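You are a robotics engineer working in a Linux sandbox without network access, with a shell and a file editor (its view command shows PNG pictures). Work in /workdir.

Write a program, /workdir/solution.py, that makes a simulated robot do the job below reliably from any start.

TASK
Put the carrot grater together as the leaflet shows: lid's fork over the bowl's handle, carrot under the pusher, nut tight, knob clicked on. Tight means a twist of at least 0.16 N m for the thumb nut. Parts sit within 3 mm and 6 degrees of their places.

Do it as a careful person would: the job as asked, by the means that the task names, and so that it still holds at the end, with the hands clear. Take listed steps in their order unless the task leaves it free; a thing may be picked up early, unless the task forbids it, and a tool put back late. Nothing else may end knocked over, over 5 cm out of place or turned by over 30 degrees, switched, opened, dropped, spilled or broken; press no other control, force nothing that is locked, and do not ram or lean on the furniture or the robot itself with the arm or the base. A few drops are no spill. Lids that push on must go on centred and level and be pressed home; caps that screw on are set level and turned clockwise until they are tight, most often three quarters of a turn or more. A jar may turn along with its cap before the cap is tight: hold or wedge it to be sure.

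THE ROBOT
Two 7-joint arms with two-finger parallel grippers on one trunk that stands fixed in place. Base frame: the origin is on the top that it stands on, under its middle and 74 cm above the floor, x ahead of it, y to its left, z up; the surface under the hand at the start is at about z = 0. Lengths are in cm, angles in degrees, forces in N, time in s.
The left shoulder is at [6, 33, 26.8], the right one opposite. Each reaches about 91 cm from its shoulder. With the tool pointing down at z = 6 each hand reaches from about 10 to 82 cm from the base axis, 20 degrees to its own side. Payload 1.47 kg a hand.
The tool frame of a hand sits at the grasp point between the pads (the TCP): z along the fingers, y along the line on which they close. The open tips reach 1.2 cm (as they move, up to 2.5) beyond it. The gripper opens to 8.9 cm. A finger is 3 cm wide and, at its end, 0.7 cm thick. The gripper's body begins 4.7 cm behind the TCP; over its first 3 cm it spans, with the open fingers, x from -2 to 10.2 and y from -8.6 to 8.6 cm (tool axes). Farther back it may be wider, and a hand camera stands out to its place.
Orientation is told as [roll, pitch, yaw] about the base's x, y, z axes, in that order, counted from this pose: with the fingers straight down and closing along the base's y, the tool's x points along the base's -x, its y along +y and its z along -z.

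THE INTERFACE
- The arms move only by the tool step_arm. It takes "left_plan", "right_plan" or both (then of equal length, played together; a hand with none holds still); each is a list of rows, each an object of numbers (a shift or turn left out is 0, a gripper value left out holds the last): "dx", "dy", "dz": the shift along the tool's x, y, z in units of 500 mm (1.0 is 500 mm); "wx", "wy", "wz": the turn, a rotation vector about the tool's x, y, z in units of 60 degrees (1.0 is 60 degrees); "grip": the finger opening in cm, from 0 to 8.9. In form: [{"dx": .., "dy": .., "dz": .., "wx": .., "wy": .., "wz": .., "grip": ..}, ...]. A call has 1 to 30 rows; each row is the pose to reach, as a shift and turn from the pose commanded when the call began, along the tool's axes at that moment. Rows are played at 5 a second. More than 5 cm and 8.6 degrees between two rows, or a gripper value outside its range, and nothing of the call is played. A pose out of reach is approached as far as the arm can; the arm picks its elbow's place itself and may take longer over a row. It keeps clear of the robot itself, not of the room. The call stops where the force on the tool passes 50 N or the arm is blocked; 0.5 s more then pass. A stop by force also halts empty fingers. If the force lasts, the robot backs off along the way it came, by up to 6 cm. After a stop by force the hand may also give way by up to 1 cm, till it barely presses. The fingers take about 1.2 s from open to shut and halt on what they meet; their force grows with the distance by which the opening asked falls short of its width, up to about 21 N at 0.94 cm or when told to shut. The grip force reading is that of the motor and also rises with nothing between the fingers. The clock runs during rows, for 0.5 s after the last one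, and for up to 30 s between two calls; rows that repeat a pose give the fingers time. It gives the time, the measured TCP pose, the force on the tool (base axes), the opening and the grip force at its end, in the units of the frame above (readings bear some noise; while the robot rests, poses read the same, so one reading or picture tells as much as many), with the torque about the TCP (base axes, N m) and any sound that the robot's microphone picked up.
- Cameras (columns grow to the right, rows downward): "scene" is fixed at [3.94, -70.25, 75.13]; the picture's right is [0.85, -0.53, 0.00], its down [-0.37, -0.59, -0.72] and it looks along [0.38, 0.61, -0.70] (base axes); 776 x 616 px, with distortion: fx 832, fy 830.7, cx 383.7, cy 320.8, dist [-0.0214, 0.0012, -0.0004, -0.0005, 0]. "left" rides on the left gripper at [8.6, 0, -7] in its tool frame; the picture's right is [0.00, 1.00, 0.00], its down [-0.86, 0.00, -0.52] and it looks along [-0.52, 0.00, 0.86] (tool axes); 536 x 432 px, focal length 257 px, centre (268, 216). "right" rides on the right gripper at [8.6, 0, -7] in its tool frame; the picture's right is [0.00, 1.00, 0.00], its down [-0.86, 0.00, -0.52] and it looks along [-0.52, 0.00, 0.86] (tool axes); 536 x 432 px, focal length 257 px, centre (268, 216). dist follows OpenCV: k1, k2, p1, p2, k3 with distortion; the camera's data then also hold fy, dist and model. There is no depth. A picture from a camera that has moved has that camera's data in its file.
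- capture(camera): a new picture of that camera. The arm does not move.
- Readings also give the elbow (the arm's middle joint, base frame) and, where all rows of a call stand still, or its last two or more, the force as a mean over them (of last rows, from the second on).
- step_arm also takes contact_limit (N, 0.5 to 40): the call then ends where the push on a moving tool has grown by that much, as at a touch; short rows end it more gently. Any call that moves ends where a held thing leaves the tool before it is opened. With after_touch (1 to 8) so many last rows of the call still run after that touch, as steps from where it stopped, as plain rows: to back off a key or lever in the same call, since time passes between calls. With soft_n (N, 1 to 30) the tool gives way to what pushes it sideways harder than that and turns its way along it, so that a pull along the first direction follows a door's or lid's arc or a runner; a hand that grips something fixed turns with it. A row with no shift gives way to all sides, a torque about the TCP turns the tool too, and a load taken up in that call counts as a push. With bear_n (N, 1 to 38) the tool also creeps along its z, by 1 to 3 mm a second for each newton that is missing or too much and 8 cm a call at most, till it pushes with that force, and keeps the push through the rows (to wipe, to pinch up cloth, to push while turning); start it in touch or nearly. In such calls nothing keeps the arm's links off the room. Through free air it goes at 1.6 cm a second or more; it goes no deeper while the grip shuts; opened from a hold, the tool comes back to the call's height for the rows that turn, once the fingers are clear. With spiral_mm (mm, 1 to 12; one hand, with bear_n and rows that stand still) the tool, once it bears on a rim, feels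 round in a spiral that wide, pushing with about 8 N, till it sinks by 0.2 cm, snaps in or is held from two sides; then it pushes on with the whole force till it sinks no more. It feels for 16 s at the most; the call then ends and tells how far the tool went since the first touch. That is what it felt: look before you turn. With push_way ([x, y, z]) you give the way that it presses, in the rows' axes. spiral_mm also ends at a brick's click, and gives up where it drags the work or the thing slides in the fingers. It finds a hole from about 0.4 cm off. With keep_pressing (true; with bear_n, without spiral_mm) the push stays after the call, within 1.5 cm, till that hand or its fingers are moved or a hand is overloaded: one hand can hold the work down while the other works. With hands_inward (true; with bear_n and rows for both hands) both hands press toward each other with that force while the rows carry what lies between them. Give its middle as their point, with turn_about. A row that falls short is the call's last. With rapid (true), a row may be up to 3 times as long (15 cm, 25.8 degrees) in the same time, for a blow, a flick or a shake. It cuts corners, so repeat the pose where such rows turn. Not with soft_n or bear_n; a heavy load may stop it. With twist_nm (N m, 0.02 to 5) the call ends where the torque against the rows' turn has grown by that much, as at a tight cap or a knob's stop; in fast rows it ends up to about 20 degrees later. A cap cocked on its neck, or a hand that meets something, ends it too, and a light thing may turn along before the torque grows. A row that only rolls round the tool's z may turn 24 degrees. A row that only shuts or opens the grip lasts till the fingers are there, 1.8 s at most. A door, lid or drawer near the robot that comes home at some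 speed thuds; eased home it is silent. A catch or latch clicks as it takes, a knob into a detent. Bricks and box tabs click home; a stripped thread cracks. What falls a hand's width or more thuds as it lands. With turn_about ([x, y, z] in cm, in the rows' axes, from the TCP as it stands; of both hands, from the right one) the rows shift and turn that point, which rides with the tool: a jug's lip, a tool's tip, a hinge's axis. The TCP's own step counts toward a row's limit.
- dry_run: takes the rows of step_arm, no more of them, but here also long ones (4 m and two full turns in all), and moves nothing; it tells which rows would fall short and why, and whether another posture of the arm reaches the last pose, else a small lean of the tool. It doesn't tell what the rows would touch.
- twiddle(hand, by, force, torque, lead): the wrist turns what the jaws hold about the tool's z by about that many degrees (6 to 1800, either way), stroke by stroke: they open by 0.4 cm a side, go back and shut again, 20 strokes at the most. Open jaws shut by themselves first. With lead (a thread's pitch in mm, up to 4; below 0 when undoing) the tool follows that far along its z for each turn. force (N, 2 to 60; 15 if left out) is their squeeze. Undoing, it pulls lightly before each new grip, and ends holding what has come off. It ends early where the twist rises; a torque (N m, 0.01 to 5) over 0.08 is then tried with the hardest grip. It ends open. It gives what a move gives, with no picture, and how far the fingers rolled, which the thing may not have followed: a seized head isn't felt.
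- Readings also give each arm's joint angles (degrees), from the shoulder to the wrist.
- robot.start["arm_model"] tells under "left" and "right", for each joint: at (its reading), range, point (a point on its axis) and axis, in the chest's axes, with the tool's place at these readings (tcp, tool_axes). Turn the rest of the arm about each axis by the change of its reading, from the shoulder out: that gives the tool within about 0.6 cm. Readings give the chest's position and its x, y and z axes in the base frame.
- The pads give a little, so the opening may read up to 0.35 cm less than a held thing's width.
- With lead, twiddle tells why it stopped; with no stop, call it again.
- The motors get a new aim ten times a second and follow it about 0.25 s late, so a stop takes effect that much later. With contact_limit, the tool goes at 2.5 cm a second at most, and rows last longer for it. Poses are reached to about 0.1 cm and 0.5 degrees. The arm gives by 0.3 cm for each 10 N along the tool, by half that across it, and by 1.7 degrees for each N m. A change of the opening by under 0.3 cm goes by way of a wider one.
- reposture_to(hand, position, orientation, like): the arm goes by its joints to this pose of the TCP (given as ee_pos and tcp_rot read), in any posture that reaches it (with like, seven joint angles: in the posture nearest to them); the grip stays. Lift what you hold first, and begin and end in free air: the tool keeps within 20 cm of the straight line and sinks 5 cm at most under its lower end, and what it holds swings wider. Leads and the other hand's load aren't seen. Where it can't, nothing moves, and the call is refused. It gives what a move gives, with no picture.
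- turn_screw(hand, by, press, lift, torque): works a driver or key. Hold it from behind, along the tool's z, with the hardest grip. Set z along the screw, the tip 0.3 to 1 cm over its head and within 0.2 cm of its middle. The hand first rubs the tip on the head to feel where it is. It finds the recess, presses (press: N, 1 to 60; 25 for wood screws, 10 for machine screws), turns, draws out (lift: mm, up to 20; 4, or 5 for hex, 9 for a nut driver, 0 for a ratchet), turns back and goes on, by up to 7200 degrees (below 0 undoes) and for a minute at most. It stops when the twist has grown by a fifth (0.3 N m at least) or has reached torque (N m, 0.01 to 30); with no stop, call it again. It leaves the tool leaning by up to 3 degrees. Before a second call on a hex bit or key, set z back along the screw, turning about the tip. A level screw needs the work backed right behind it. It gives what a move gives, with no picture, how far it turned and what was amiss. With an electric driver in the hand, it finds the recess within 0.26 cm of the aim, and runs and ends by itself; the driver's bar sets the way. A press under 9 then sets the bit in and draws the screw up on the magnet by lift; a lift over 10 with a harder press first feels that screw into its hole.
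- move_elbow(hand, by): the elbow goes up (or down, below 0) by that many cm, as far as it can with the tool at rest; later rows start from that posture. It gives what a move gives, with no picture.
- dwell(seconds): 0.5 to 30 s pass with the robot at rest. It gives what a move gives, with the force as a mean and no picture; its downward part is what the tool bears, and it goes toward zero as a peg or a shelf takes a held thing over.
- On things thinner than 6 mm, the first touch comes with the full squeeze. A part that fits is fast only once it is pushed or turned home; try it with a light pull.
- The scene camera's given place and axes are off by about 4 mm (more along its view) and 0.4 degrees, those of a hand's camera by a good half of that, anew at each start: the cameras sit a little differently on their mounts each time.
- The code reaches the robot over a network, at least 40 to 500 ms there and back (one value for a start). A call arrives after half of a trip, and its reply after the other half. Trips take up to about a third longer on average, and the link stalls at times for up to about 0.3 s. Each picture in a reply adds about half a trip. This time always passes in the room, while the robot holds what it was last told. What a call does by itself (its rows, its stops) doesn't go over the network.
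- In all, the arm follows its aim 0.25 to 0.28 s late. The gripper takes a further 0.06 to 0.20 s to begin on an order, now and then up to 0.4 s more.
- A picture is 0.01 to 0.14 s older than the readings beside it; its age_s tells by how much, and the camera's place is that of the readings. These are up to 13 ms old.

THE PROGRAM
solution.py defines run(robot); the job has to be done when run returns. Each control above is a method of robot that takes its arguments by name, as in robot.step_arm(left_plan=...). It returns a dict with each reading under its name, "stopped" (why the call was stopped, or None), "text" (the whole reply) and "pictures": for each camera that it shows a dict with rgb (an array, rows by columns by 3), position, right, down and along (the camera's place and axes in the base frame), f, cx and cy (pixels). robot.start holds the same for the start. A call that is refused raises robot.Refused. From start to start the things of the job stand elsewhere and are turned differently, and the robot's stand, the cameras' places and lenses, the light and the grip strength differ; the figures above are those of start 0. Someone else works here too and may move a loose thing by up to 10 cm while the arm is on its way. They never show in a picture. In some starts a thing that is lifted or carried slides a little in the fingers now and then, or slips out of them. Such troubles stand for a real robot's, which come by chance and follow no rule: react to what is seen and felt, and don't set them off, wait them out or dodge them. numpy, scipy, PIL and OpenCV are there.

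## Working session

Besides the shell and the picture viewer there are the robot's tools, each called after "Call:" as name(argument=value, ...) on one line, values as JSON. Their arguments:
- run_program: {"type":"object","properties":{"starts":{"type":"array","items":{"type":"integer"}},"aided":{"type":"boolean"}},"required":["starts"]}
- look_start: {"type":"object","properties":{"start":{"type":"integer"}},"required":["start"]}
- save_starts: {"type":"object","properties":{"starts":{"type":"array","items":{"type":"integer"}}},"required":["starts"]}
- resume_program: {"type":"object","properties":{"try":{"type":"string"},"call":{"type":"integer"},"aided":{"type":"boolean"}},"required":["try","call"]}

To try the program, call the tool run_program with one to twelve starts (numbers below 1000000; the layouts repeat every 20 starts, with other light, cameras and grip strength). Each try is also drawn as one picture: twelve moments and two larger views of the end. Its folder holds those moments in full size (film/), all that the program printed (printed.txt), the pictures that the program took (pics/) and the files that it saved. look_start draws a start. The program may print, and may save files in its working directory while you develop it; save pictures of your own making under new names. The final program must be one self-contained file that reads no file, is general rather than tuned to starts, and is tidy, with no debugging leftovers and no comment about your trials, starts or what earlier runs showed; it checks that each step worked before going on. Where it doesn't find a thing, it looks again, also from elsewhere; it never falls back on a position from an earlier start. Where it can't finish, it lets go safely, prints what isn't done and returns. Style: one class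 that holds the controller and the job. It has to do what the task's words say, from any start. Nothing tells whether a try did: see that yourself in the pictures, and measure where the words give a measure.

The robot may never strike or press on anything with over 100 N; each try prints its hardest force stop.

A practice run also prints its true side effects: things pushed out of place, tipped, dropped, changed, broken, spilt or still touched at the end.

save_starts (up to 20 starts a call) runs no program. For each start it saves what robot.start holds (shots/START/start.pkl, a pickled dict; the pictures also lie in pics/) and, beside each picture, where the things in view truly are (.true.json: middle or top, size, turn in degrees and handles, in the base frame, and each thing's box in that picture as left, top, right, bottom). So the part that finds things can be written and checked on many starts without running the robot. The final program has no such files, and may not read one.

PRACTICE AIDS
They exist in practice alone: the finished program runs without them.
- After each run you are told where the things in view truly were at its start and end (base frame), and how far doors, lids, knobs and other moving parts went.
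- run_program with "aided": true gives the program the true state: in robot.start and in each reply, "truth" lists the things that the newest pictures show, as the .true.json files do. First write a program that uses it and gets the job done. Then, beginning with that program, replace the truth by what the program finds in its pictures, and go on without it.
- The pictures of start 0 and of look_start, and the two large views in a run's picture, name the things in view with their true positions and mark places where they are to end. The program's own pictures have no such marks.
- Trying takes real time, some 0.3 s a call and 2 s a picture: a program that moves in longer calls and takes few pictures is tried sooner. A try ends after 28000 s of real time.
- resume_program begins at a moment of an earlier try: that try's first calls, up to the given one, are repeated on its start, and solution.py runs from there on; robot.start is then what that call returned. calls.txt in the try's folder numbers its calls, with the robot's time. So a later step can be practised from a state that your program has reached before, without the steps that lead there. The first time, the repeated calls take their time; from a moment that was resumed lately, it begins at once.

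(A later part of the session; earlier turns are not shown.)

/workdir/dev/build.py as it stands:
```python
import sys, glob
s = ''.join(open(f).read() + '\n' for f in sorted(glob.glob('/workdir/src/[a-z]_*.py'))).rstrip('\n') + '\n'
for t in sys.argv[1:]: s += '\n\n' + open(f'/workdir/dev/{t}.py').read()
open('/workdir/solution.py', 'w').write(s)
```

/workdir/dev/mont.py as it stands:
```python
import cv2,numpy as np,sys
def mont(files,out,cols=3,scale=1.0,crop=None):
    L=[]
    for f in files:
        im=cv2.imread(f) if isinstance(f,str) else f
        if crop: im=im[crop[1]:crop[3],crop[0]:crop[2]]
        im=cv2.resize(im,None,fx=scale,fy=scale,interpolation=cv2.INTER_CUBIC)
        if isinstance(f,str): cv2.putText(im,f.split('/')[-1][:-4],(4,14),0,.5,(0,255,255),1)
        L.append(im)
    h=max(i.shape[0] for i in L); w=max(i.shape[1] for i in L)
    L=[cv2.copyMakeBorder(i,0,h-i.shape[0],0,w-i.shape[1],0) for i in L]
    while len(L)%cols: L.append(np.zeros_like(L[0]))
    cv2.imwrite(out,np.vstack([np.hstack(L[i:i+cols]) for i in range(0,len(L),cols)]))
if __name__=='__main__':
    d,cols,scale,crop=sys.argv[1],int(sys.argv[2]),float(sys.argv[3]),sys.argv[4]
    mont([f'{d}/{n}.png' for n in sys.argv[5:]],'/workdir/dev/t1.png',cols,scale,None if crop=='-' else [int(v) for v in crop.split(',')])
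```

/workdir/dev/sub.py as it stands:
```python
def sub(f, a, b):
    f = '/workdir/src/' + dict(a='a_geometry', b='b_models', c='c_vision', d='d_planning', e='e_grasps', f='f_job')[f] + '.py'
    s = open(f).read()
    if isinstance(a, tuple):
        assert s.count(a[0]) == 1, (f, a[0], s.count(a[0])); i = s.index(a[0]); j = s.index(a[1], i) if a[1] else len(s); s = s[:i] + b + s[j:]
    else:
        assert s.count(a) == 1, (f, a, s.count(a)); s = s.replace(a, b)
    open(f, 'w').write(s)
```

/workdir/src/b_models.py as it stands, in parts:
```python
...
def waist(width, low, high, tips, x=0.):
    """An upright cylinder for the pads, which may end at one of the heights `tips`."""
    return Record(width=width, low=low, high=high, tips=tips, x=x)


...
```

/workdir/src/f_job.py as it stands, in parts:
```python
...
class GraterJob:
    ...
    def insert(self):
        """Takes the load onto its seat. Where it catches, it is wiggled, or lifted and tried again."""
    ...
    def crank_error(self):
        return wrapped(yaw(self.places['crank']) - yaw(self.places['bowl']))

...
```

```bash
cd /workdir; export OMP_NUM_THREADS=1 OPENBLAS_NUM_THREADS=1; cat dev/lib.py | head -60; time python3 dev/g3.py 036_start40 036_start45
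```

```text
from scipy.spatial import cKDTree
import pickle, sys, glob, json, time
for f in sorted(glob.glob('/workdir/src/[a-e]_*.py')): exec(compile(open(f).read(), f, 'exec'))
np.set_printoptions(precision=3, suppress=True, linewidth=200)
sys.path.insert(0, '/workdir/dev')
from mont import mont
if 'agreement' not in dir():
    def agreement(a, b, sides): return 1
NOM = CAMERA
def rtool(r, h):
    tool = pose(r[h + '_ee_pos']); tool[:3, :3] = Rotation.from_euler('xyz', r[h + '_tcp_rot'], degrees=True).as_matrix() @ np.diag([-1., 1, -1]); return tool
def load(f):
    p = pickle.load(open('/workdir/runs/' + f + '.pkl', 'rb')); r = p['read']
    h = min(('left', 'right'), key=lambda h: abs(np.linalg.norm(p['position'] - r[h + '_ee_pos']) - 11.1))
    tool = rtool(r, h)
    return Record(name=f, hand=h, rgb=p['rgb'].astype('f4'), eye=tool @ CAMERA, focal=p['f'], centre=np.array([p['cx'] - .5, p['cy'] - .5]), tool=tool,
                  scene=[(fingers(r[h + '_grip_width']), tool)], truth={t['name']: t for t in p['truth'] or []}, read=r)
def draw(view, form, place, scale=4, pad=12, size=None):
    e = outline(view, form, place)
    if not len(e.points): return np.zeros((10, 10, 3), 'u1')
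    lo = np.maximum(e.pixels.min(0) - pad, 0).astype(int); hi = (e.pixels.max(0) + pad).astype(int)
    if size: scale = size / (hi - lo).max()
    im = cv2.resize(view.rgb[lo[1]:hi[1], lo[0]:hi[0], ::-1].clip(0, 255).astype('u1'), None, fx=scale, fy=scale, interpolation=cv2.INTER_CUBIC)
    for p in e.pixels: cv2.circle(im, tuple(np.round(((p - lo + .5) * scale - .5) * 16).astype(int)), 16, (255, 0, 255), -1, cv2.LINE_AA, 4)
    return im
RUNS = {s: ('027' if s < 3 else '028' if s < 15 else '029') + f'_start{s}' for s in range(20)}
SURVEY = 'sr0 sr1 sr2 sr3 sl0 sl1 sl2 sl3'.split(); CAL = 'cr0 cr1 cr2 cr3 cl0 cl1 cl2 cl3'.split()
NAMES = {'bowl': 'grater bowl', 'spindle': 'drive spindle', 'disc': 'grating disc', 'lid': 'grater lid', 'carrot': 'carrot piece', 'pusher': 'food pusher', 'crank': 'crank arm', 'nut': 'thumb nut', 'knob': 'crank knob', 'board': 'grater board', 'leaflet': 'leaflet'}
def truths(views):
    T = {}
    for v in views:
        for n, t in v.truth.items():
            if t['centre'][2] < 50: T[n] = t
    return {k: T[n] for k, n in NAMES.items() if n in T}
CENTRE = dict(bowl=(1.39, 0, 3.3), spindle=(0, 0, 7.7), disc=(0, 0, .75), lid=(.7, 0, 2.7), carrot=(0, 0, 1.9), pusher=(0, 0, 2.2), crank=(2.74, 0, 1.3), nut=(0, 0, .7), knob=(0, 0, 1.5))
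def true_pose(name, t): return pose(t['centre'], (0, 0, t['yaw'])) @ pose(-np.array(CENTRE[name]))
def prepared(s, names=SURVEY + CAL):
    V = [load(f'{RUNS[s]}/{n}') for n in names]
    tint = {h: table_tint([v for v in V if v.hand == h and v.name.split('/')[1][0] == 's']) for h in BASES}
    V = [tinted(v, tint[v.hand]) for v in V]
    return V
def classes(v):
    pal = np.array([(0, 0, 0), (255, 255, 255), (0, 0, 0), (255, 0, 255), (0, 100, 255), (0, 255, 0), (0, 0, 0), (0, 0, 0), (90, 90, 60)], 'f4')
    return (np.einsum('chw,ck->hwk', np.float32(v.suits), pal).clip(0, 255) * (.4 + .6 * getattr(v, 'open', np.ones(1))[..., None])).astype('u1')
def stage0(v, scene): return staged(altered(v, scene=[], depth=np.inf, known=NOTHING), v.scene + scene)

def calibrated(s):
    import os
    f = f'/tmp/cal{s}.pkl'; V = prepared(s)
    if not os.path.exists(f):
        b = upright(find(PARTS['bowl'], [stage0(v, FIXTURES + [(TOP, pose((40, 0, 2), (0, 0, -90)))]) for v in V[:4]]).pose); M = {}
        for h in ('right', 'left'):
            r = fit(PARTS['bowl'].form, b, [v for v in V if v.hand == h], (1, 1, .3, .01, .01, 5), 14, play=.3); M[h] = r.remount; b = upright(r.pose)
        pickle.dump((b, M), open(f, 'wb'))
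    b, M = pickle.load(open(f, 'rb'))
    return [altered(v, eye=v.eye @ M[v.hand]) for v in V], b, M
def room(s):
    V, b, M = calibrated(s)
    V = [stage0(v, []) for v in V]; W = best_views(LEAFLET, b @ LEAFLET_PLACE, V[:8], 3)
    lf = max((fit(LEAFLET, b @ pose((dx, 0, 0)) @ LEAFLET_PLACE, W, (1, 2, .3, .1, .5, 2), 14) for dx in range(-6, 7, 2)), key=lambda r: r.support)
knob [ 25.18 -30.84   3.04] y0.0 l180.0: NONE (18s)
carrot [ 19.02 -26.67   3.8 ] y0.0 l180.0: | r w2.7 [ 20.6 -27.1   3.7] h-15 t40 > [ 36.1 -19.4   3.8] h-60 t-52 c2.1 (11s) | r w2.78 [ 38.2 -23.    4.2] h-60 t43 > [37.5  8.1 14.9] h-15 t-45 c2.1 (1s)
pusher [24.05  3.81  5.35] y0.0 l180.0: | r w3 [23.2  4.6  5.7] h135 t40 > [ 37.  -23.7   3.6] h90 t-57 c2.5 (9s) | l w3.8 [ 37.  -18.7   4.6] h-90 t-28 > [38.8  9.2 14.7] h105 t55 c1.9 (1s)
nut [49.77 -2.73  2.27] y0.0 l90.0: NONE (6s)
knob [ 18.34 -41.62   3.04] y0.0 l180.0: NONE (21s)
carrot [ 28.65 -52.37   3.8 ] y0.0 l180.0: | r w2.78 [ 28.7 -54.    3.2] h-90 t40 > [32.8  3.7  3.8] h-30 t-52 c1.8 (11s) | r w2.78 [35.9  1.9  4. ] h150 t-33 > [ 37.9 -11.5  14.7] h150 t55 c2.2 (0s)
pusher [46.88 -3.81  5.35] y0.0 l180.0: | l w3 [46.6 -2.7  5.7] h105 t40 > [32.7  3.7  3.6] h60 t-57 c2.6 (9s) | l w3.8 [35.3  8.2  4.9] h60 t48 > [ 39.2 -10.5  14.8] h-90 t-35 c1.7 (1s)
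nut [ 26.71 -20.59   2.27] y0.0 l90.0: NONE (6s)
real	1m33.053s
user	1m32.993s
sys	0m0.036s
```

```bash
cd /workdir; export OMP_NUM_THREADS=1 OPENBLAS_NUM_THREADS=1; cat > /tmp/ed.py <<'E'
import sys; sys.path.insert(0,'/workdir/dev')
from sub import sub
sub('b', "leans=(0, 90), pinches=(waist(2.48, 0, 1.4, (.25,)),),", "leans=(0, 90), pinches=(waist(2.48, 0, 1.4, (.25, -.5)),),")
sub('b', "period=0, leans=(0, 87.5, 180), pinches=(waist(2.34, 1.2, 2.7, (.8, .4)),),", "period=0, leans=(0, 87.5, 180),\n        pinches=(waist(2.34, 1.2, 2.7, (.8, .4)), waist(2.15, 0, 1.8, (.6,))),")
sub('f', "        if abs(self.crank_error()) > 3:\n            try:", "        if abs(self.crank_error()) > 2:\n            try:")
E
python3 /tmp/ed.py; time python3 dev/g3.py 036_start40 036_start45
```

```text
knob [ 25.18 -30.84   3.04] y0.0 l180.0: | r w2.15 [ 25.7 -32.8   3.4] h-75 t40 > [ 26.  -13.7   4.1] h120 t-53 c2.4 (9s) | r w2.34 [ 24.3 -10.7   4.2] h120 t32 > [37.1 -3.4 18.7] h15 t-55 c2.5 (2s)
carrot [ 19.02 -26.67   3.8 ] y0.0 l180.0: | r w2.7 [ 20.6 -27.1   3.7] h-15 t40 > [ 36.1 -19.4   3.8] h-60 t-52 c2.1 (11s) | r w2.78 [ 38.2 -23.    4.2] h-60 t43 > [37.5  8.1 14.9] h-15 t-45 c2.1 (1s)
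pusher [24.05  3.81  5.35] y0.0 l180.0: | r w3 [23.2  4.6  5.7] h135 t40 > [ 37.  -23.7   3.6] h90 t-57 c2.5 (10s) | l w3.8 [ 37.  -18.7   4.6] h-90 t-28 > [38.8  9.2 14.7] h105 t55 c1.9 (1s)
nut [49.77 -2.73  2.27] y0.0 l90.0: | l w2.48 [50.6 -2.7  4.6] h-0 t-20 > [22.1 -6.1  4.6] h-30 t-20 c2.2 (5s) | r w2.48 [23.3 -6.7  3.9] h-30 t35 > [37.6  3.1 18.8] h-0 t-55 c2.4 (0s)
knob [ 18.34 -41.62   3.04] y0.0 l180.0: | r w2.15 [ 17.8 -43.6   3.4] h-105 t40 > [36.   3.   4.1] h180 t-53 c2.9 (12s) | l w2.34 [32.4  3.   4. ] h180 t42 > [ 37.5 -21.9  18.8] h-30 t-45 c2.0 (1s)
carrot [ 28.65 -52.37   3.8 ] y0.0 l180.0: | r w2.78 [ 28.7 -54.    3.2] h-90 t40 > [32.8  3.7  3.8] h-30 t-52 c1.8 (14s) | r w2.78 [35.9  1.9  4. ] h150 t-33 > [ 37.9 -11.5  14.7] h150 t55 c2.2 (0s)
pusher [46.88 -3.81  5.35] y0.0 l180.0: | l w3 [46.6 -2.7  5.7] h105 t40 > [32.7  3.7  3.6] h60 t-57 c2.6 (10s) | l w3.8 [35.3  8.2  4.9] h60 t48 > [ 39.2 -10.5  14.8] h-90 t-35 c1.7 (1s)
nut [ 26.71 -20.59   2.27] y0.0 l90.0: | r w2.48 [ 27.7 -20.6   4.4] h180 t-0 > [33.9  2.7  4.4] h60 t-0 c1.6 (5s) | l w2.48 [33.3  1.7  3.9] h-120 t35 > [ 39.6 -15.2  18.7] h-105 t-55 c2.3 (1s)
real	1m21.563s
user	1m21.443s
sys	0m0.068s
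```

```bash
cd /workdir; export OMP_NUM_THREADS=1 OPENBLAS_NUM_THREADS=1; cat dev/v4.py; rm -f /tmp/cal*.pkl /tmp/parts*.pkl; sed -n 60,100p dev/lib.py
```

```text
import sys; sys.path.insert(0,'/workdir/dev')
from lib import *
from multiprocessing import Pool
def one(s):
    V,b,M,scene=room(s); T=truths(V); S=V[:8]; o=f'{s:2d}'; t0=time.time(); P={}
    for n in 'lid disc spindle crank pusher carrot knob nut'.split():
        r=find(PARTS[n],S)
        if r is None: o+=f' | {n} NONE'; continue
        S=[staged(v,[(PARTS[n].form,r.pose)]) for v in S]; e=err(n,r.pose,T[n]); P[n]=r.pose
        bad=e[0]>.35 or abs(e[1])>6 and PARTS[n].period==360 or abs(e[2])>3
        o+=f' | {n[:2]} {r.support:.2f} {r.score:.1f}'+(f' !{e[0]:.1f},{e[1]:.0f},{e[2]:.0f}' if bad else '')
    pickle.dump(P,open(f'/tmp/parts{s}.pkl','wb'))
    return o+f' {time.time()-t0:.0f}s'
if __name__=='__main__':
    with Pool(2) as p:
        for o in p.imap(one,[int(a) for a in sys.argv[1:]] or range(20)): print(o)
    lf = max((fit(LEAFLET, b @ pose((dx, 0, 0)) @ LEAFLET_PLACE, W, (1, 2, .3, .1, .5, 2), 14) for dx in range(-6, 7, 2)), key=lambda r: r.support)
    scene = FIXTURES + [(TOP, b), (BOARD, b), (PEG, b), (WALL, b), (LEAFLET_BULK, lf.pose), (PARTS['bowl'].form, b)]
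    return [staged(v, scene) for v in V], b, M, scene
def err(name, p, t):
    c = apply(p, CENTRE[name]) - t['centre']; k = PARTS[name]
    yaw = wrapped(bearing(p[:2, 0]) - t['yaw'], k.period) if k.period and t['tilt'] < 20 else 0
    return length(c), yaw, lean(p) - t['tilt']

def snap(run, n, without=None):
    d = pickle.load(open(f'/workdir/runs/{run}/s{n:03d}.pkl', 'rb')); s = Record(**d); s.rgb = np.float32(s.rgb)
    s.truth = {k: t for t in d['truth'] or [] for k, m in NAMES.items() if t['name'] == m}
    scene = [(fingers(s.opening), s.tool)] + list(zip((TOP, BOARD), s.ground)) + [(PARTS[k].form, p) for k, p in s.places.items() if k != without]
    s.eye = s.tool @ s.mount[s.hand]; s.tints = s.tint; s.scene = []; s.depth = np.inf; s.known = NOTHING
    if s.hand not in s.tints: return None
    return staged(tinted(s, s.tints[s.hand]), scene)

def raw(run, n):
    d = pickle.load(open(f'/workdir/runs/{run}/s{n:03d}.pkl', 'rb')); s = Record(**d); s.rgb = np.float32(s.rgb)
    s.truth = {k: t for t in d['truth'] or [] for k, m in NAMES.items() if t['name'] == m}
    return s
def view_of(s, tint, mount, scene):
    return staged(tinted(altered(s, eye=s.tool @ mount, scene=[], depth=np.inf, known=NOTHING), tint), [(fingers(s.opening), s.tool)] + scene)
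def PP(T): return f'{T[:3, 3].round(2)} y{yaw(T):.1f} l{lean(T):.1f}'
```

```bash
cd /workdir; export OMP_NUM_THREADS=1 OPENBLAS_NUM_THREADS=1; time python3 dev/v4.py
```

```text
 0 | li 0.65 1.0 | di 0.77 1.2 | sp 0.67 1.1 | cr 0.53 0.9 | pu 0.73 1.1 | ca 0.69 1.1 | kn 0.68 1.1 | nu 0.72 1.2 23s
 1 | li 0.58 1.0 | di 0.77 1.2 | sp 0.66 1.1 | cr 0.61 1.0 | pu 0.61 1.0 | ca 0.58 0.9 | kn 0.65 1.1 | nu 0.67 1.0 36s
 2 | li 0.58 0.9 | di 0.89 1.3 | sp 0.63 1.0 | cr 0.64 1.0 | pu 0.71 1.1 | ca 0.84 1.2 | kn 0.80 1.3 | nu 0.74 1.1 32s
 3 | li 0.57 1.0 | di 0.76 1.2 | sp 0.66 1.1 | cr 0.50 0.8 | pu 0.74 1.1 | ca 0.56 1.0 | kn 0.66 1.1 | nu 0.62 1.1 27s
 4 | li 0.59 0.9 | di 0.74 1.2 | sp 0.70 1.1 | cr 0.65 1.0 | pu 0.71 1.1 | ca 0.64 1.1 | kn 0.69 1.1 | nu 0.66 1.1 29s
 5 | li 0.66 1.0 | di 0.81 1.2 | sp 0.70 1.1 | cr 0.81 1.2 | pu 0.77 1.2 | ca 0.71 1.1 | kn 0.71 1.1 | nu 0.77 1.2 43s
 6 | li 0.53 0.9 | di 0.79 1.2 | sp 0.57 1.0 | cr 0.64 1.0 | pu 0.69 1.1 | ca 0.77 1.2 | kn 0.61 1.0 | nu 0.69 1.1 27s
 7 | li 0.67 1.1 | di 0.78 1.2 | sp 0.77 1.2 | cr 0.71 1.1 | pu 0.82 1.3 | ca 0.71 1.1 | kn 0.62 1.1 | nu 0.69 1.1 26s
 8 | li 0.64 1.0 | di 0.78 1.2 | sp 0.71 1.1 | cr 0.66 1.0 | pu 0.75 1.2 | ca 0.74 1.1 | kn 0.66 1.1 | nu 0.69 1.1 30s
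 9 | li 0.59 0.9 | di 0.78 1.2 | sp 0.67 1.1 | cr 0.71 1.1 | pu 0.68 1.1 | ca 0.69 1.1 | kn 0.71 1.1 | nu 0.64 1.0 25s
10 | li 0.66 1.1 | di 0.82 1.2 | sp 0.72 1.2 | cr 0.74 1.1 | pu 0.64 1.0 | ca 0.85 1.3 | kn 0.80 1.2 | nu 0.65 1.1 29s
11 | li 0.65 1.0 | di 0.78 1.2 | sp 0.75 1.1 | cr 0.64 1.0 | pu 0.68 1.1 | ca 0.81 1.2 | kn 0.64 1.1 | nu 0.70 1.1 26s
12 | li 0.60 0.9 | di 0.82 1.3 | sp 0.71 1.1 | cr 0.71 1.1 | pu 0.68 1.1 | ca 0.86 1.3 | kn 0.63 1.1 | nu 0.72 1.2 27s
13 | li 0.66 1.0 | di 0.85 1.3 | sp 0.71 1.1 | cr 0.70 1.1 | pu 0.74 1.2 | ca 0.71 1.1 | kn 0.73 1.2 | nu 0.63 1.0 23s
14 | li 0.61 1.0 | di 0.73 1.2 | sp 0.70 1.1 | cr 0.62 1.0 | pu 0.78 1.2 | ca 0.73 1.2 | kn 0.73 1.2 | nu 0.62 1.0 24s
15 | li 0.71 1.1 | di 0.79 1.2 | sp 0.74 1.1 | cr 0.73 1.1 | pu 0.81 1.2 | ca 0.54 0.8 | kn 0.78 1.2 | nu 0.76 1.2 30s
16 | li 0.70 1.1 | di 0.75 1.2 | sp 0.69 1.1 | cr 0.71 1.1 | pu 0.69 1.1 | ca 0.84 1.2 | kn 0.80 1.3 | nu 0.70 1.1 29s
17 | li 0.59 0.9 | di 0.84 1.3 | sp 0.72 1.1 | cr 0.61 1.0 | pu 0.76 1.2 | ca 0.64 1.0 | kn 0.81 1.2 | nu 0.68 1.1 26s
18 | li 0.62 1.0 | di 0.82 1.3 | sp 0.74 1.2 | cr 0.57 0.9 | pu 0.75 1.1 | ca 0.79 1.2 | kn 0.71 1.2 | nu 0.67 1.1 24s
19 | li 0.72 1.1 | di 0.82 1.3 | sp 0.71 1.1 | cr 0.62 1.0 | pu 0.76 1.2 | ca 0.70 1.1 | kn 0.80 1.2 | nu 0.70 1.1 25s
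real	5m51.890s
user	11m25.071s
sys	0m1.388s
```

```bash
cd /workdir; python3 dev/build.py t_log; python3 -c "import solution" && rm -f log.txt
```

```text
(no output)
```

Call:
run_program(starts=[61,63,64,66,67,68,70,72,74,76,78,79], aided=true)

```text
start 61: the program ran to its end; ended at 1094 s after 420 calls; force stops 0; side effects: none; picture: runs/037_start61/film.png
truly, at the start (base frame, cm): drive spindle middle [51.2, 11.0, 8.7], turned 2.0 degrees; grating disc middle [36.5, -30.0, 1.5], turned 78.0 degrees; grater lid middle [38.5, 33.3, 3.7], turned -26.0 degrees; carrot piece middle [23.0, -5.3, 2.9], turned 38.0 degrees; food pusher middle [55.4, 35.5, 2.2], turned -99.0 degrees; crank arm middle [23.3, -13.1, 2.3], turned -100.0 degrees; thumb nut middle [17.2, -22.7, 0.7], turned -166.0 degrees; crank knob middle [28.3, -6.0, 2.5], turned -113.0 degrees; grater bowl middle [39.2, 1.6, 4.3], turned -90.0 degrees; leaflet middle [64.9, 1.8, 13.3], turned -90.0 degrees; grater board middle [37.2, 3.0, 1.9], turned -90.0 degrees
truly, at the end (base frame, cm): drive spindle middle [39.2, 3.0, 9.5], turned -96.0 degrees; grating disc middle [39.2, 3.0, 6.6], turned -92.0 degrees; grater lid middle [39.1, 2.3, 9.1], turned -90.0 degrees; food pusher middle [39.1, 7.6, 12.1], turned -174.0 degrees; crank arm middle [39.2, 0.2, 15.9], turned -90.0 degrees; thumb nut middle [39.2, 3.0, 16.7], turned -153.0 degrees; crank knob middle [39.2, -2.8, 17.2], turned -142.0 degrees
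1094s The grater is put together.
touches {'spindle': 1, 'disc': 1, 'lid': 2, 'pusher': 1, 'crank': 1, 'nut': 3, 'knob': 1} real 1976

start 63: the program ran to its end; ended at 1266 s after 450 calls; force stops 0; side effects: none; picture: runs/037_start63/film.png
truly, at the start (base frame, cm): drive spindle middle [51.4, 31.1, 7.7], turned -13.0 degrees; grating disc middle [44.2, -30.2, 1.8], turned -18.0 degrees; grater lid middle [29.2, 21.6, 3.7], turned -107.0 degrees; carrot piece middle [17.4, -30.2, 1.3], turned 100.0 degrees; food pusher middle [55.6, 24.6, 2.2], turned -179.0 degrees; crank arm middle [15.3, -12.0, 1.3], turned -23.0 degrees; thumb nut middle [33.8, -17.8, 1.7], turned 154.0 degrees; crank knob middle [24.4, -35.3, 1.5], turned -168.0 degrees; grater bowl middle [39.2, -3.4, 4.3], turned -90.0 degrees; grater board middle [37.2, -2.0, 1.9], turned -90.0 degrees; leaflet middle [64.2, -2.0, 13.3], turned -90.0 degrees
truly, at the end (base frame, cm): drive spindle middle [39.2, -2.1, 9.5], turned -96.0 degrees; grating disc middle [39.2, -2.0, 6.6], turned 86.0 degrees; grater lid middle [39.2, -2.8, 9.1], turned -90.0 degrees; food pusher middle [39.1, 2.6, 12.1], turned -125.0 degrees; crank arm middle [39.2, -4.8, 15.9], turned -90.0 degrees; thumb nut middle [39.2, -2.0, 16.7], turned 72.0 degrees; crank knob middle [39.2, -7.8, 17.2], turned -30.0 degrees
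193s Trouble: the spindle is not where it was.
648s Trouble: the pusher is not where it was.
1265s The grater is put together.
touches {'spindle': 1, 'disc': 2, 'lid': 1, 'carrot': 1, 'crank': 1, 'nut': 1, 'knob': 1} real 2046

start 64: the program ran to its end; ended at 1052 s after 408 calls; force stops 0; side effects: none; picture: runs/037_start64/film.png
truly, at the start (base frame, cm): drive spindle middle [41.4, 28.9, 8.7], turned -134.0 degrees; grating disc middle [29.6, -28.4, 1.7], turned -28.0 degrees; grater lid middle [26.3, 28.4, 3.7], turned -166.0 degrees; carrot piece middle [13.5, 5.8, 1.9], turned 43.0 degrees; food pusher middle [42.6, 21.8, 3.2], turned 60.0 degrees; crank arm middle [22.6, 0.8, 2.3], turned 73.0 degrees; thumb nut middle [12.2, -6.4, 0.7], turned -95.0 degrees; crank knob middle [28.5, 1.0, 2.5], turned 86.0 degrees; leaflet middle [64.2, 3.0, 13.3], turned -90.0 degrees; grater bowl middle [39.2, 1.6, 4.3], turned -90.0 degrees; grater board middle [37.2, 3.0, 1.9], turned -90.0 degrees
truly, at the end (base frame, cm): drive spindle middle [39.2, 3.0, 9.5], turned 85.0 degrees; grating disc middle [39.2, 3.0, 6.6], turned 88.0 degrees; grater lid middle [39.2, 2.3, 9.1], turned -90.0 degrees; food pusher middle [39.1, 7.6, 12.1], turned -8.0 degrees; crank arm middle [39.2, 0.2, 15.9], turned -89.0 degrees; thumb nut middle [39.2, 3.0, 16.7], turned 117.0 degrees; crank knob middle [39.3, -2.8, 17.2], turned 32.0 degrees
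226s Trouble: the disc is not where it was.
1052s The grater is put together.
touches {'spindle': 1, 'disc': 1, 'lid': 1, 'crank': 1, 'nut': 1, 'knob': 1} real 1902

start 66: the program ran to its end; ended at 1192 s after 433 calls; force stops 0; side effects: none; picture: runs/037_start66/film.png
truly, at the start (base frame, cm): drive spindle middle [52.1, 22.5, 8.7], turned -18.0 degrees; grating disc middle [44.7, -29.5, 1.8], turned -70.0 degrees; grater lid middle [26.8, 15.7, 3.7], turned 22.0 degrees; carrot piece middle [24.4, -35.1, 2.9], turned -162.0 degrees; food pusher middle [47.1, 8.6, 3.2], turned -38.0 degrees; crank arm middle [11.7, -21.9, 1.3], turned -149.0 degrees; thumb nut middle [32.1, -24.2, 1.7], turned 71.0 degrees; crank knob middle [19.5, -7.3, 1.1], turned 80.0 degrees; grater bowl middle [39.2, -8.4, 4.3], turned -90.0 degrees; grater board middle [37.2, -7.0, 1.9], turned -90.0 degrees; leaflet middle [64.2, -7.0, 13.3], turned -90.0 degrees
truly, at the end (base frame, cm): drive spindle middle [39.1, -7.0, 9.5], turned -7.0 degrees; grating disc middle [39.1, -7.0, 6.6], turned 87.0 degrees; grater lid middle [39.1, -7.8, 9.1], turned -89.0 degrees; carrot piece middle [39.0, -2.4, 8.0], turned -18.0 degrees; food pusher middle [39.0, -2.5, 12.1], turned -5.0 degrees; crank arm middle [39.1, -9.8, 15.9], turned -91.0 degrees; thumb nut middle [39.1, -7.0, 16.7], turned -18.0 degrees; crank knob middle [39.1, -12.8, 17.2], turned -103.0 degrees
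258s Trouble: the fingers met something on the way to the disc.
263s Trouble: the disc is not where it was.
1192s The grater is put together.
touches {'spindle': 2, 'disc': 2, 'lid': 1, 'crank': 1, 'nut': 1, 'knob': 2} real 2064

start 67: the program ran to its end; ended at 1387 s after 577 calls; force stops 0; side effects: none; picture: runs/037_start67/film.png
truly, at the start (base frame, cm): drive spindle middle [51.6, 26.8, 1.3], turned -126.0 degrees; grating disc middle [30.3, -49.1, 1.6], turned 85.0 degrees; grater lid middle [31.2, 11.8, 3.7], turned -82.0 degrees; carrot piece middle [18.2, -37.7, 1.3], turned -85.0 degrees; food pusher middle [46.3, -4.5, 3.2], turned 90.0 degrees; crank arm middle [17.2, -28.9, 1.3], turned -82.0 degrees; thumb nut middle [23.9, -23.5, 1.7], turned 24.0 degrees; crank knob middle [19.5, -45.1, 1.5], turned -49.0 degrees; grater bowl middle [39.2, -18.4, 4.3], turned -90.0 degrees; grater board middle [37.2, -17.0, 1.9], turned -90.0 degrees; leaflet middle [64.6, -18.2, 13.3], turned -89.0 degrees
truly, at the end (base frame, cm): drive spindle middle [39.3, -17.0, 9.5], turned -96.0 degrees; grating disc middle [39.3, -17.0, 6.6], turned 177.0 degrees; grater lid middle [39.3, -17.7, 9.1], turned -90.0 degrees; carrot piece middle [39.1, -12.4, 8.0], turned 55.0 degrees; food pusher middle [39.2, -12.4, 12.1], turned 132.0 degrees; crank arm middle [39.3, -19.8, 15.9], turned -90.0 degrees; thumb nut middle [39.3, -17.0, 16.7], turned -18.0 degrees; crank knob middle [39.3, -22.8, 17.2], turned -105.0 degrees
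498s Trouble: the carrot slipped out of the fingers.
741s Trouble: the nut is not where it was.
943s Trouble: the nut did not go in.
1387s The grater is put together.
touches {'spindle': 1, 'disc': 1, 'lid': 1, 'carrot': 1, 'pusher': 1, 'crank': 3, 'nut': 20, 'knob': 1} real 2494

start 68: the program ran to its end; ended at 1593 s after 600 calls; force stops 0; side effects: none; picture: runs/037_start68/film.png
truly, at the start (base frame, cm): drive spindle middle [50.4, 34.5, 7.7], turned 172.0 degrees; grating disc middle [39.2, -36.7, 0.8], turned 129.0 degrees; grater lid middle [30.7, 35.7, 3.5], turned 116.0 degrees; carrot piece middle [7.7, -9.2, 1.9], turned -90.0 degrees; food pusher middle [31.4, 17.2, 3.2], turned 122.0 degrees; crank arm middle [13.0, -24.7, 1.3], turned 100.0 degrees; thumb nut middle [46.7, -14.0, 1.7], turned 6.0 degrees; crank knob middle [23.5, -13.1, 2.5], turned 1.0 degrees; grater bowl middle [34.2, 1.6, 4.3], turned -90.0 degrees; grater board middle [32.2, 3.0, 1.9], turned -90.0 degrees; leaflet middle [59.6, 7.8, 13.3], turned -89.0 degrees
truly, at the end (base frame, cm): drive spindle middle [34.2, 3.0, 9.5], turned 84.0 degrees; grating disc middle [34.2, 3.0, 6.6], turned 87.0 degrees; grater lid middle [34.2, 2.3, 9.1], turned -90.0 degrees; food pusher middle [34.2, 7.6, 12.1], turned 85.0 degrees; crank arm middle [34.2, 0.2, 15.9], turned -90.0 degrees; thumb nut middle [34.2, 3.0, 16.7], turned -151.0 degrees; crank knob middle [34.2, -2.8, 17.2], turned -28.0 degrees
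629s Trouble: the crank is not where it was.
722s Trouble: the right hand found no way.
784s Trouble: no grasp takes the crank to its place.
997s Trouble: no grasp takes the crank to its place.
1593s The grater is put together.
touches {'spindle': 1, 'disc': 2, 'lid': 1, 'crank': 3, 'nut': 1, 'knob': 1} real 3247

start 70: the program ran to its end; ended at 1128 s after 415 calls; force stops 0; side effects: none; picture: runs/037_start70/film.png
truly, at the start (base frame, cm): drive spindle middle [49.7, 11.4, 8.7], turned 51.0 degrees; grating disc middle [44.9, -43.9, 1.8], turned 13.0 degrees; grater lid middle [30.4, 10.2, 3.7], turned 15.0 degrees; carrot piece middle [20.6, -51.0, 1.9], turned -22.0 degrees; food pusher middle [28.7, -4.6, 3.2], turned 27.0 degrees; crank arm middle [28.9, -40.8, 2.3], turned -50.0 degrees; thumb nut middle [26.0, -15.8, 1.7], turned 133.0 degrees; crank knob middle [15.5, -40.3, 1.5], turned 36.0 degrees; grater bowl middle [39.2, -18.4, 4.3], turned -90.0 degrees; grater board middle [37.2, -17.0, 1.9], turned -90.0 degrees; leaflet middle [64.6, -17.0, 13.3], turned -90.0 degrees
truly, at the end (base frame, cm): drive spindle middle [39.2, -17.1, 9.5], turned -6.0 degrees; grating disc middle [39.2, -17.0, 6.6], turned -3.0 degrees; grater lid middle [39.2, -17.7, 9.1], turned -90.0 degrees; carrot piece middle [39.0, -12.4, 8.0], turned 49.0 degrees; food pusher middle [39.1, -12.5, 12.1], turned 32.0 degrees; crank arm middle [39.2, -19.8, 15.9], turned -91.0 degrees; thumb nut middle [39.2, -17.1, 16.7], turned 67.0 degrees; crank knob middle [39.1, -22.9, 17.2], turned 22.0 degrees
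354s Trouble: the lid slipped out of the fingers.
1128s The grater is put together.
touches {'spindle': 3, 'disc': 1, 'lid': 1, 'pusher': 1, 'crank': 1, 'nut': 1, 'knob': 1} real 2087

start 72: the program ran to its end; ended at 1089 s after 418 calls; force stops 0; side effects: none; picture: runs/037_start72/film.png
truly, at the start (base frame, cm): drive spindle middle [23.6, 6.1, 8.7], turned -100.0 degrees; grating disc middle [31.8, -37.9, 1.3], turned 23.0 degrees; grater lid middle [28.8, 26.2, 3.7], turned -128.0 degrees; carrot piece middle [51.4, -11.3, 2.9], turned -73.0 degrees; food pusher middle [24.7, -0.4, 3.2], turned 61.0 degrees; crank arm middle [12.9, -22.8, 1.3], turned -45.0 degrees; thumb nut middle [28.3, -19.9, 1.7], turned -91.0 degrees; crank knob middle [24.1, -25.0, 2.5], turned -129.0 degrees; grater bowl middle [39.2, -3.4, 4.3], turned -90.0 degrees; leaflet middle [64.8, -3.3, 13.3], turned -91.0 degrees; grater board middle [37.2, -2.0, 1.9], turned -90.0 degrees
truly, at the end (base frame, cm): drive spindle middle [39.3, -2.0, 9.5], turned -95.0 degrees; grating disc middle [39.3, -2.0, 6.6], turned -6.0 degrees; grater lid middle [39.3, -2.6, 9.1], turned -90.0 degrees; food pusher middle [39.2, 2.6, 12.1], turned 63.0 degrees; crank arm middle [39.3, -4.7, 15.9], turned -89.0 degrees; thumb nut middle [39.3, -2.0, 16.7], turned 163.0 degrees; crank knob middle [39.4, -7.8, 17.2], turned 147.0 degrees
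1089s The grater is put together.
touches {'spindle': 1, 'disc': 2, 'lid': 2, 'crank': 4, 'nut': 2, 'knob': 1} real 2164

start 74: the program ran to its end; ended at 1062 s after 437 calls; force stops 0; side effects: none; picture: runs/037_start74/film.png
truly, at the start (base frame, cm): drive spindle middle [55.6, 38.3, 7.7], turned 167.0 degrees; grating disc middle [42.0, -25.9, 1.5], turned 48.0 degrees; grater lid middle [28.2, 34.0, 3.7], turned 132.0 degrees; carrot piece middle [17.4, 2.7, 1.3], turned 93.0 degrees; food pusher middle [47.6, 21.4, 3.2], turned 104.0 degrees; crank arm middle [24.1, -12.7, 2.3], turned -17.0 degrees; thumb nut middle [27.9, -19.5, 1.7], turned 106.0 degrees; crank knob middle [17.6, -7.3, 1.5], turned 149.0 degrees; grater bowl middle [39.2, 6.6, 4.3], turned -90.0 degrees; leaflet middle [64.9, 8.3, 13.3], turned -90.0 degrees; grater board middle [37.2, 8.0, 1.9], turned -90.0 degrees
truly, at the end (base frame, cm): drive spindle middle [39.2, 7.9, 9.5], turned 174.0 degrees; grating disc middle [39.2, 7.9, 6.6], turned 177.0 degrees; grater lid middle [39.2, 7.3, 9.1], turned -90.0 degrees; food pusher middle [39.1, 12.6, 12.1], turned 33.0 degrees; crank arm middle [39.2, 5.2, 15.9], turned -91.0 degrees; thumb nut middle [39.2, 7.9, 16.7], turned 26.0 degrees; crank knob middle [39.1, 2.1, 17.2], turned 119.0 degrees
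537s Trouble: the pusher is not where it was.
1062s The grater is put together.
touches {'spindle': 3, 'disc': 1, 'lid': 1, 'carrot': 1, 'crank': 1, 'nut': 1, 'knob': 1} real 1890

start 76: the program ran to its end; ended at 1091 s after 451 calls; force stops 0; side effects: none; picture: runs/037_start76/film.png
truly, at the start (base frame, cm): drive spindle middle [35.7, 41.5, 1.3], turned -140.0 degrees; grating disc middle [40.8, -21.7, 1.8], turned 89.0 degrees; grater lid middle [30.1, 16.3, 3.7], turned 3.0 degrees; carrot piece middle [20.2, -31.3, 2.9], turned 115.0 degrees; food pusher middle [53.0, 24.9, 2.2], turned -80.0 degrees; crank arm middle [36.7, -39.8, 1.3], turned -108.0 degrees; thumb nut middle [26.4, -29.7, 1.7], turned -67.0 degrees; crank knob middle [24.1, -36.3, 1.5], turned -77.0 degrees; grater bowl middle [34.2, -3.4, 4.3], turned -90.0 degrees; leaflet middle [59.2, -2.0, 13.3], turned -90.0 degrees; grater board middle [32.2, -2.0, 1.9], turned -90.0 degrees
truly, at the end (base frame, cm): drive spindle middle [34.2, -2.1, 9.5], turned -96.0 degrees; grating disc middle [34.2, -2.1, 6.6], turned 87.0 degrees; grater lid middle [34.2, -2.8, 9.1], turned -90.0 degrees; food pusher middle [34.1, 2.5, 12.1], turned 152.0 degrees; crank arm middle [34.2, -4.8, 15.9], turned -90.0 degrees; thumb nut middle [34.2, -2.1, 16.7], turned 163.0 degrees; crank knob middle [34.2, -7.9, 17.2], turned -81.0 degrees
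1091s The grater is put together.
touches {'spindle': 1, 'disc': 3, 'lid': 1, 'pusher': 1, 'crank': 1, 'nut': 3, 'knob': 1} real 2101

start 78: the program ran to its end; ended at 1091 s after 455 calls; force stops 0; side effects: none; picture: runs/037_start78/film.png
truly, at the start (base frame, cm): drive spindle middle [47.9, 15.2, 8.7], turned -135.0 degrees; grating disc middle [31.1, -31.1, 1.4], turned -85.0 degrees; grater lid middle [35.0, 22.1, 3.7], turned -89.0 degrees; carrot piece middle [51.2, 1.7, 2.9], turned 118.0 degrees; food pusher middle [48.2, 38.0, 1.7], turned -4.0 degrees; crank arm middle [14.8, -7.0, 1.3], turned 149.0 degrees; thumb nut middle [12.0, -19.1, 0.7], turned 63.0 degrees; crank knob middle [19.6, 1.9, 1.5], turned 93.0 degrees; grater bowl middle [39.2, 1.6, 4.3], turned -90.0 degrees; grater board middle [37.2, 3.0, 1.9], turned -90.0 degrees; leaflet middle [64.2, 3.0, 13.3], turned -90.0 degrees
truly, at the end (base frame, cm): drive spindle middle [39.2, 3.0, 9.5], turned 174.0 degrees; grating disc middle [39.2, 3.0, 6.6], turned -93.0 degrees; grater lid middle [39.2, 2.3, 9.1], turned -91.0 degrees; food pusher middle [39.2, 7.6, 12.1], turned -157.0 degrees; crank arm middle [39.2, 0.2, 15.9], turned -90.0 degrees; thumb nut middle [39.2, 3.0, 16.7], turned 72.0 degrees; crank knob middle [39.2, -2.8, 17.2], turned 103.0 degrees
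225s Trouble: the disc slipped out of the fingers.
493s Trouble: the pusher is not where it was.
1091s The grater is put together.
touches {'spindle': 1, 'disc': 1, 'lid': 1, 'pusher': 1, 'crank': 1, 'nut': 3, 'knob': 2} real 2048

start 79: the program ran to its end; ended at 1133 s after 519 calls; force stops 0; side effects: none; picture: runs/037_start79/film.png
truly, at the start (base frame, cm): drive spindle middle [64.7, 24.0, 1.3], turned 48.0 degrees; grating disc middle [38.9, -38.7, 1.7], turned 104.0 degrees; grater lid middle [35.8, 12.2, 3.7], turned -91.0 degrees; carrot piece middle [21.6, -35.4, 2.9], turned 20.0 degrees; food pusher middle [45.8, 27.9, 1.7], turned -143.0 degrees; crank arm middle [27.4, -12.8, 2.3], turned -93.0 degrees; thumb nut middle [23.1, -10.9, 1.7], turned 87.0 degrees; crank knob middle [19.5, -17.0, 1.5], turned -88.0 degrees; leaflet middle [64.3, -1.6, 13.3], turned -90.0 degrees; grater bowl middle [39.2, -8.4, 4.3], turned -90.0 degrees; grater board middle [37.2, -7.0, 1.9], turned -90.0 degrees
truly, at the end (base frame, cm): drive spindle middle [39.2, -7.0, 9.5], turned 174.0 degrees; grating disc middle [39.3, -7.0, 6.6], turned -4.0 degrees; grater lid middle [39.2, -7.7, 9.1], turned -89.0 degrees; food pusher middle [39.2, -2.4, 12.1], turned 67.0 degrees; crank arm middle [39.2, -9.7, 15.9], turned -90.0 degrees; thumb nut middle [39.2, -7.0, 16.7], turned 27.0 degrees; crank knob middle [39.2, -12.8, 17.2], turned -117.0 degrees
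1133s The grater is put together.
touches {'spindle': 6, 'disc': 1, 'lid': 1, 'pusher': 1, 'crank': 1, 'nut': 9, 'knob': 1} real 2161
```

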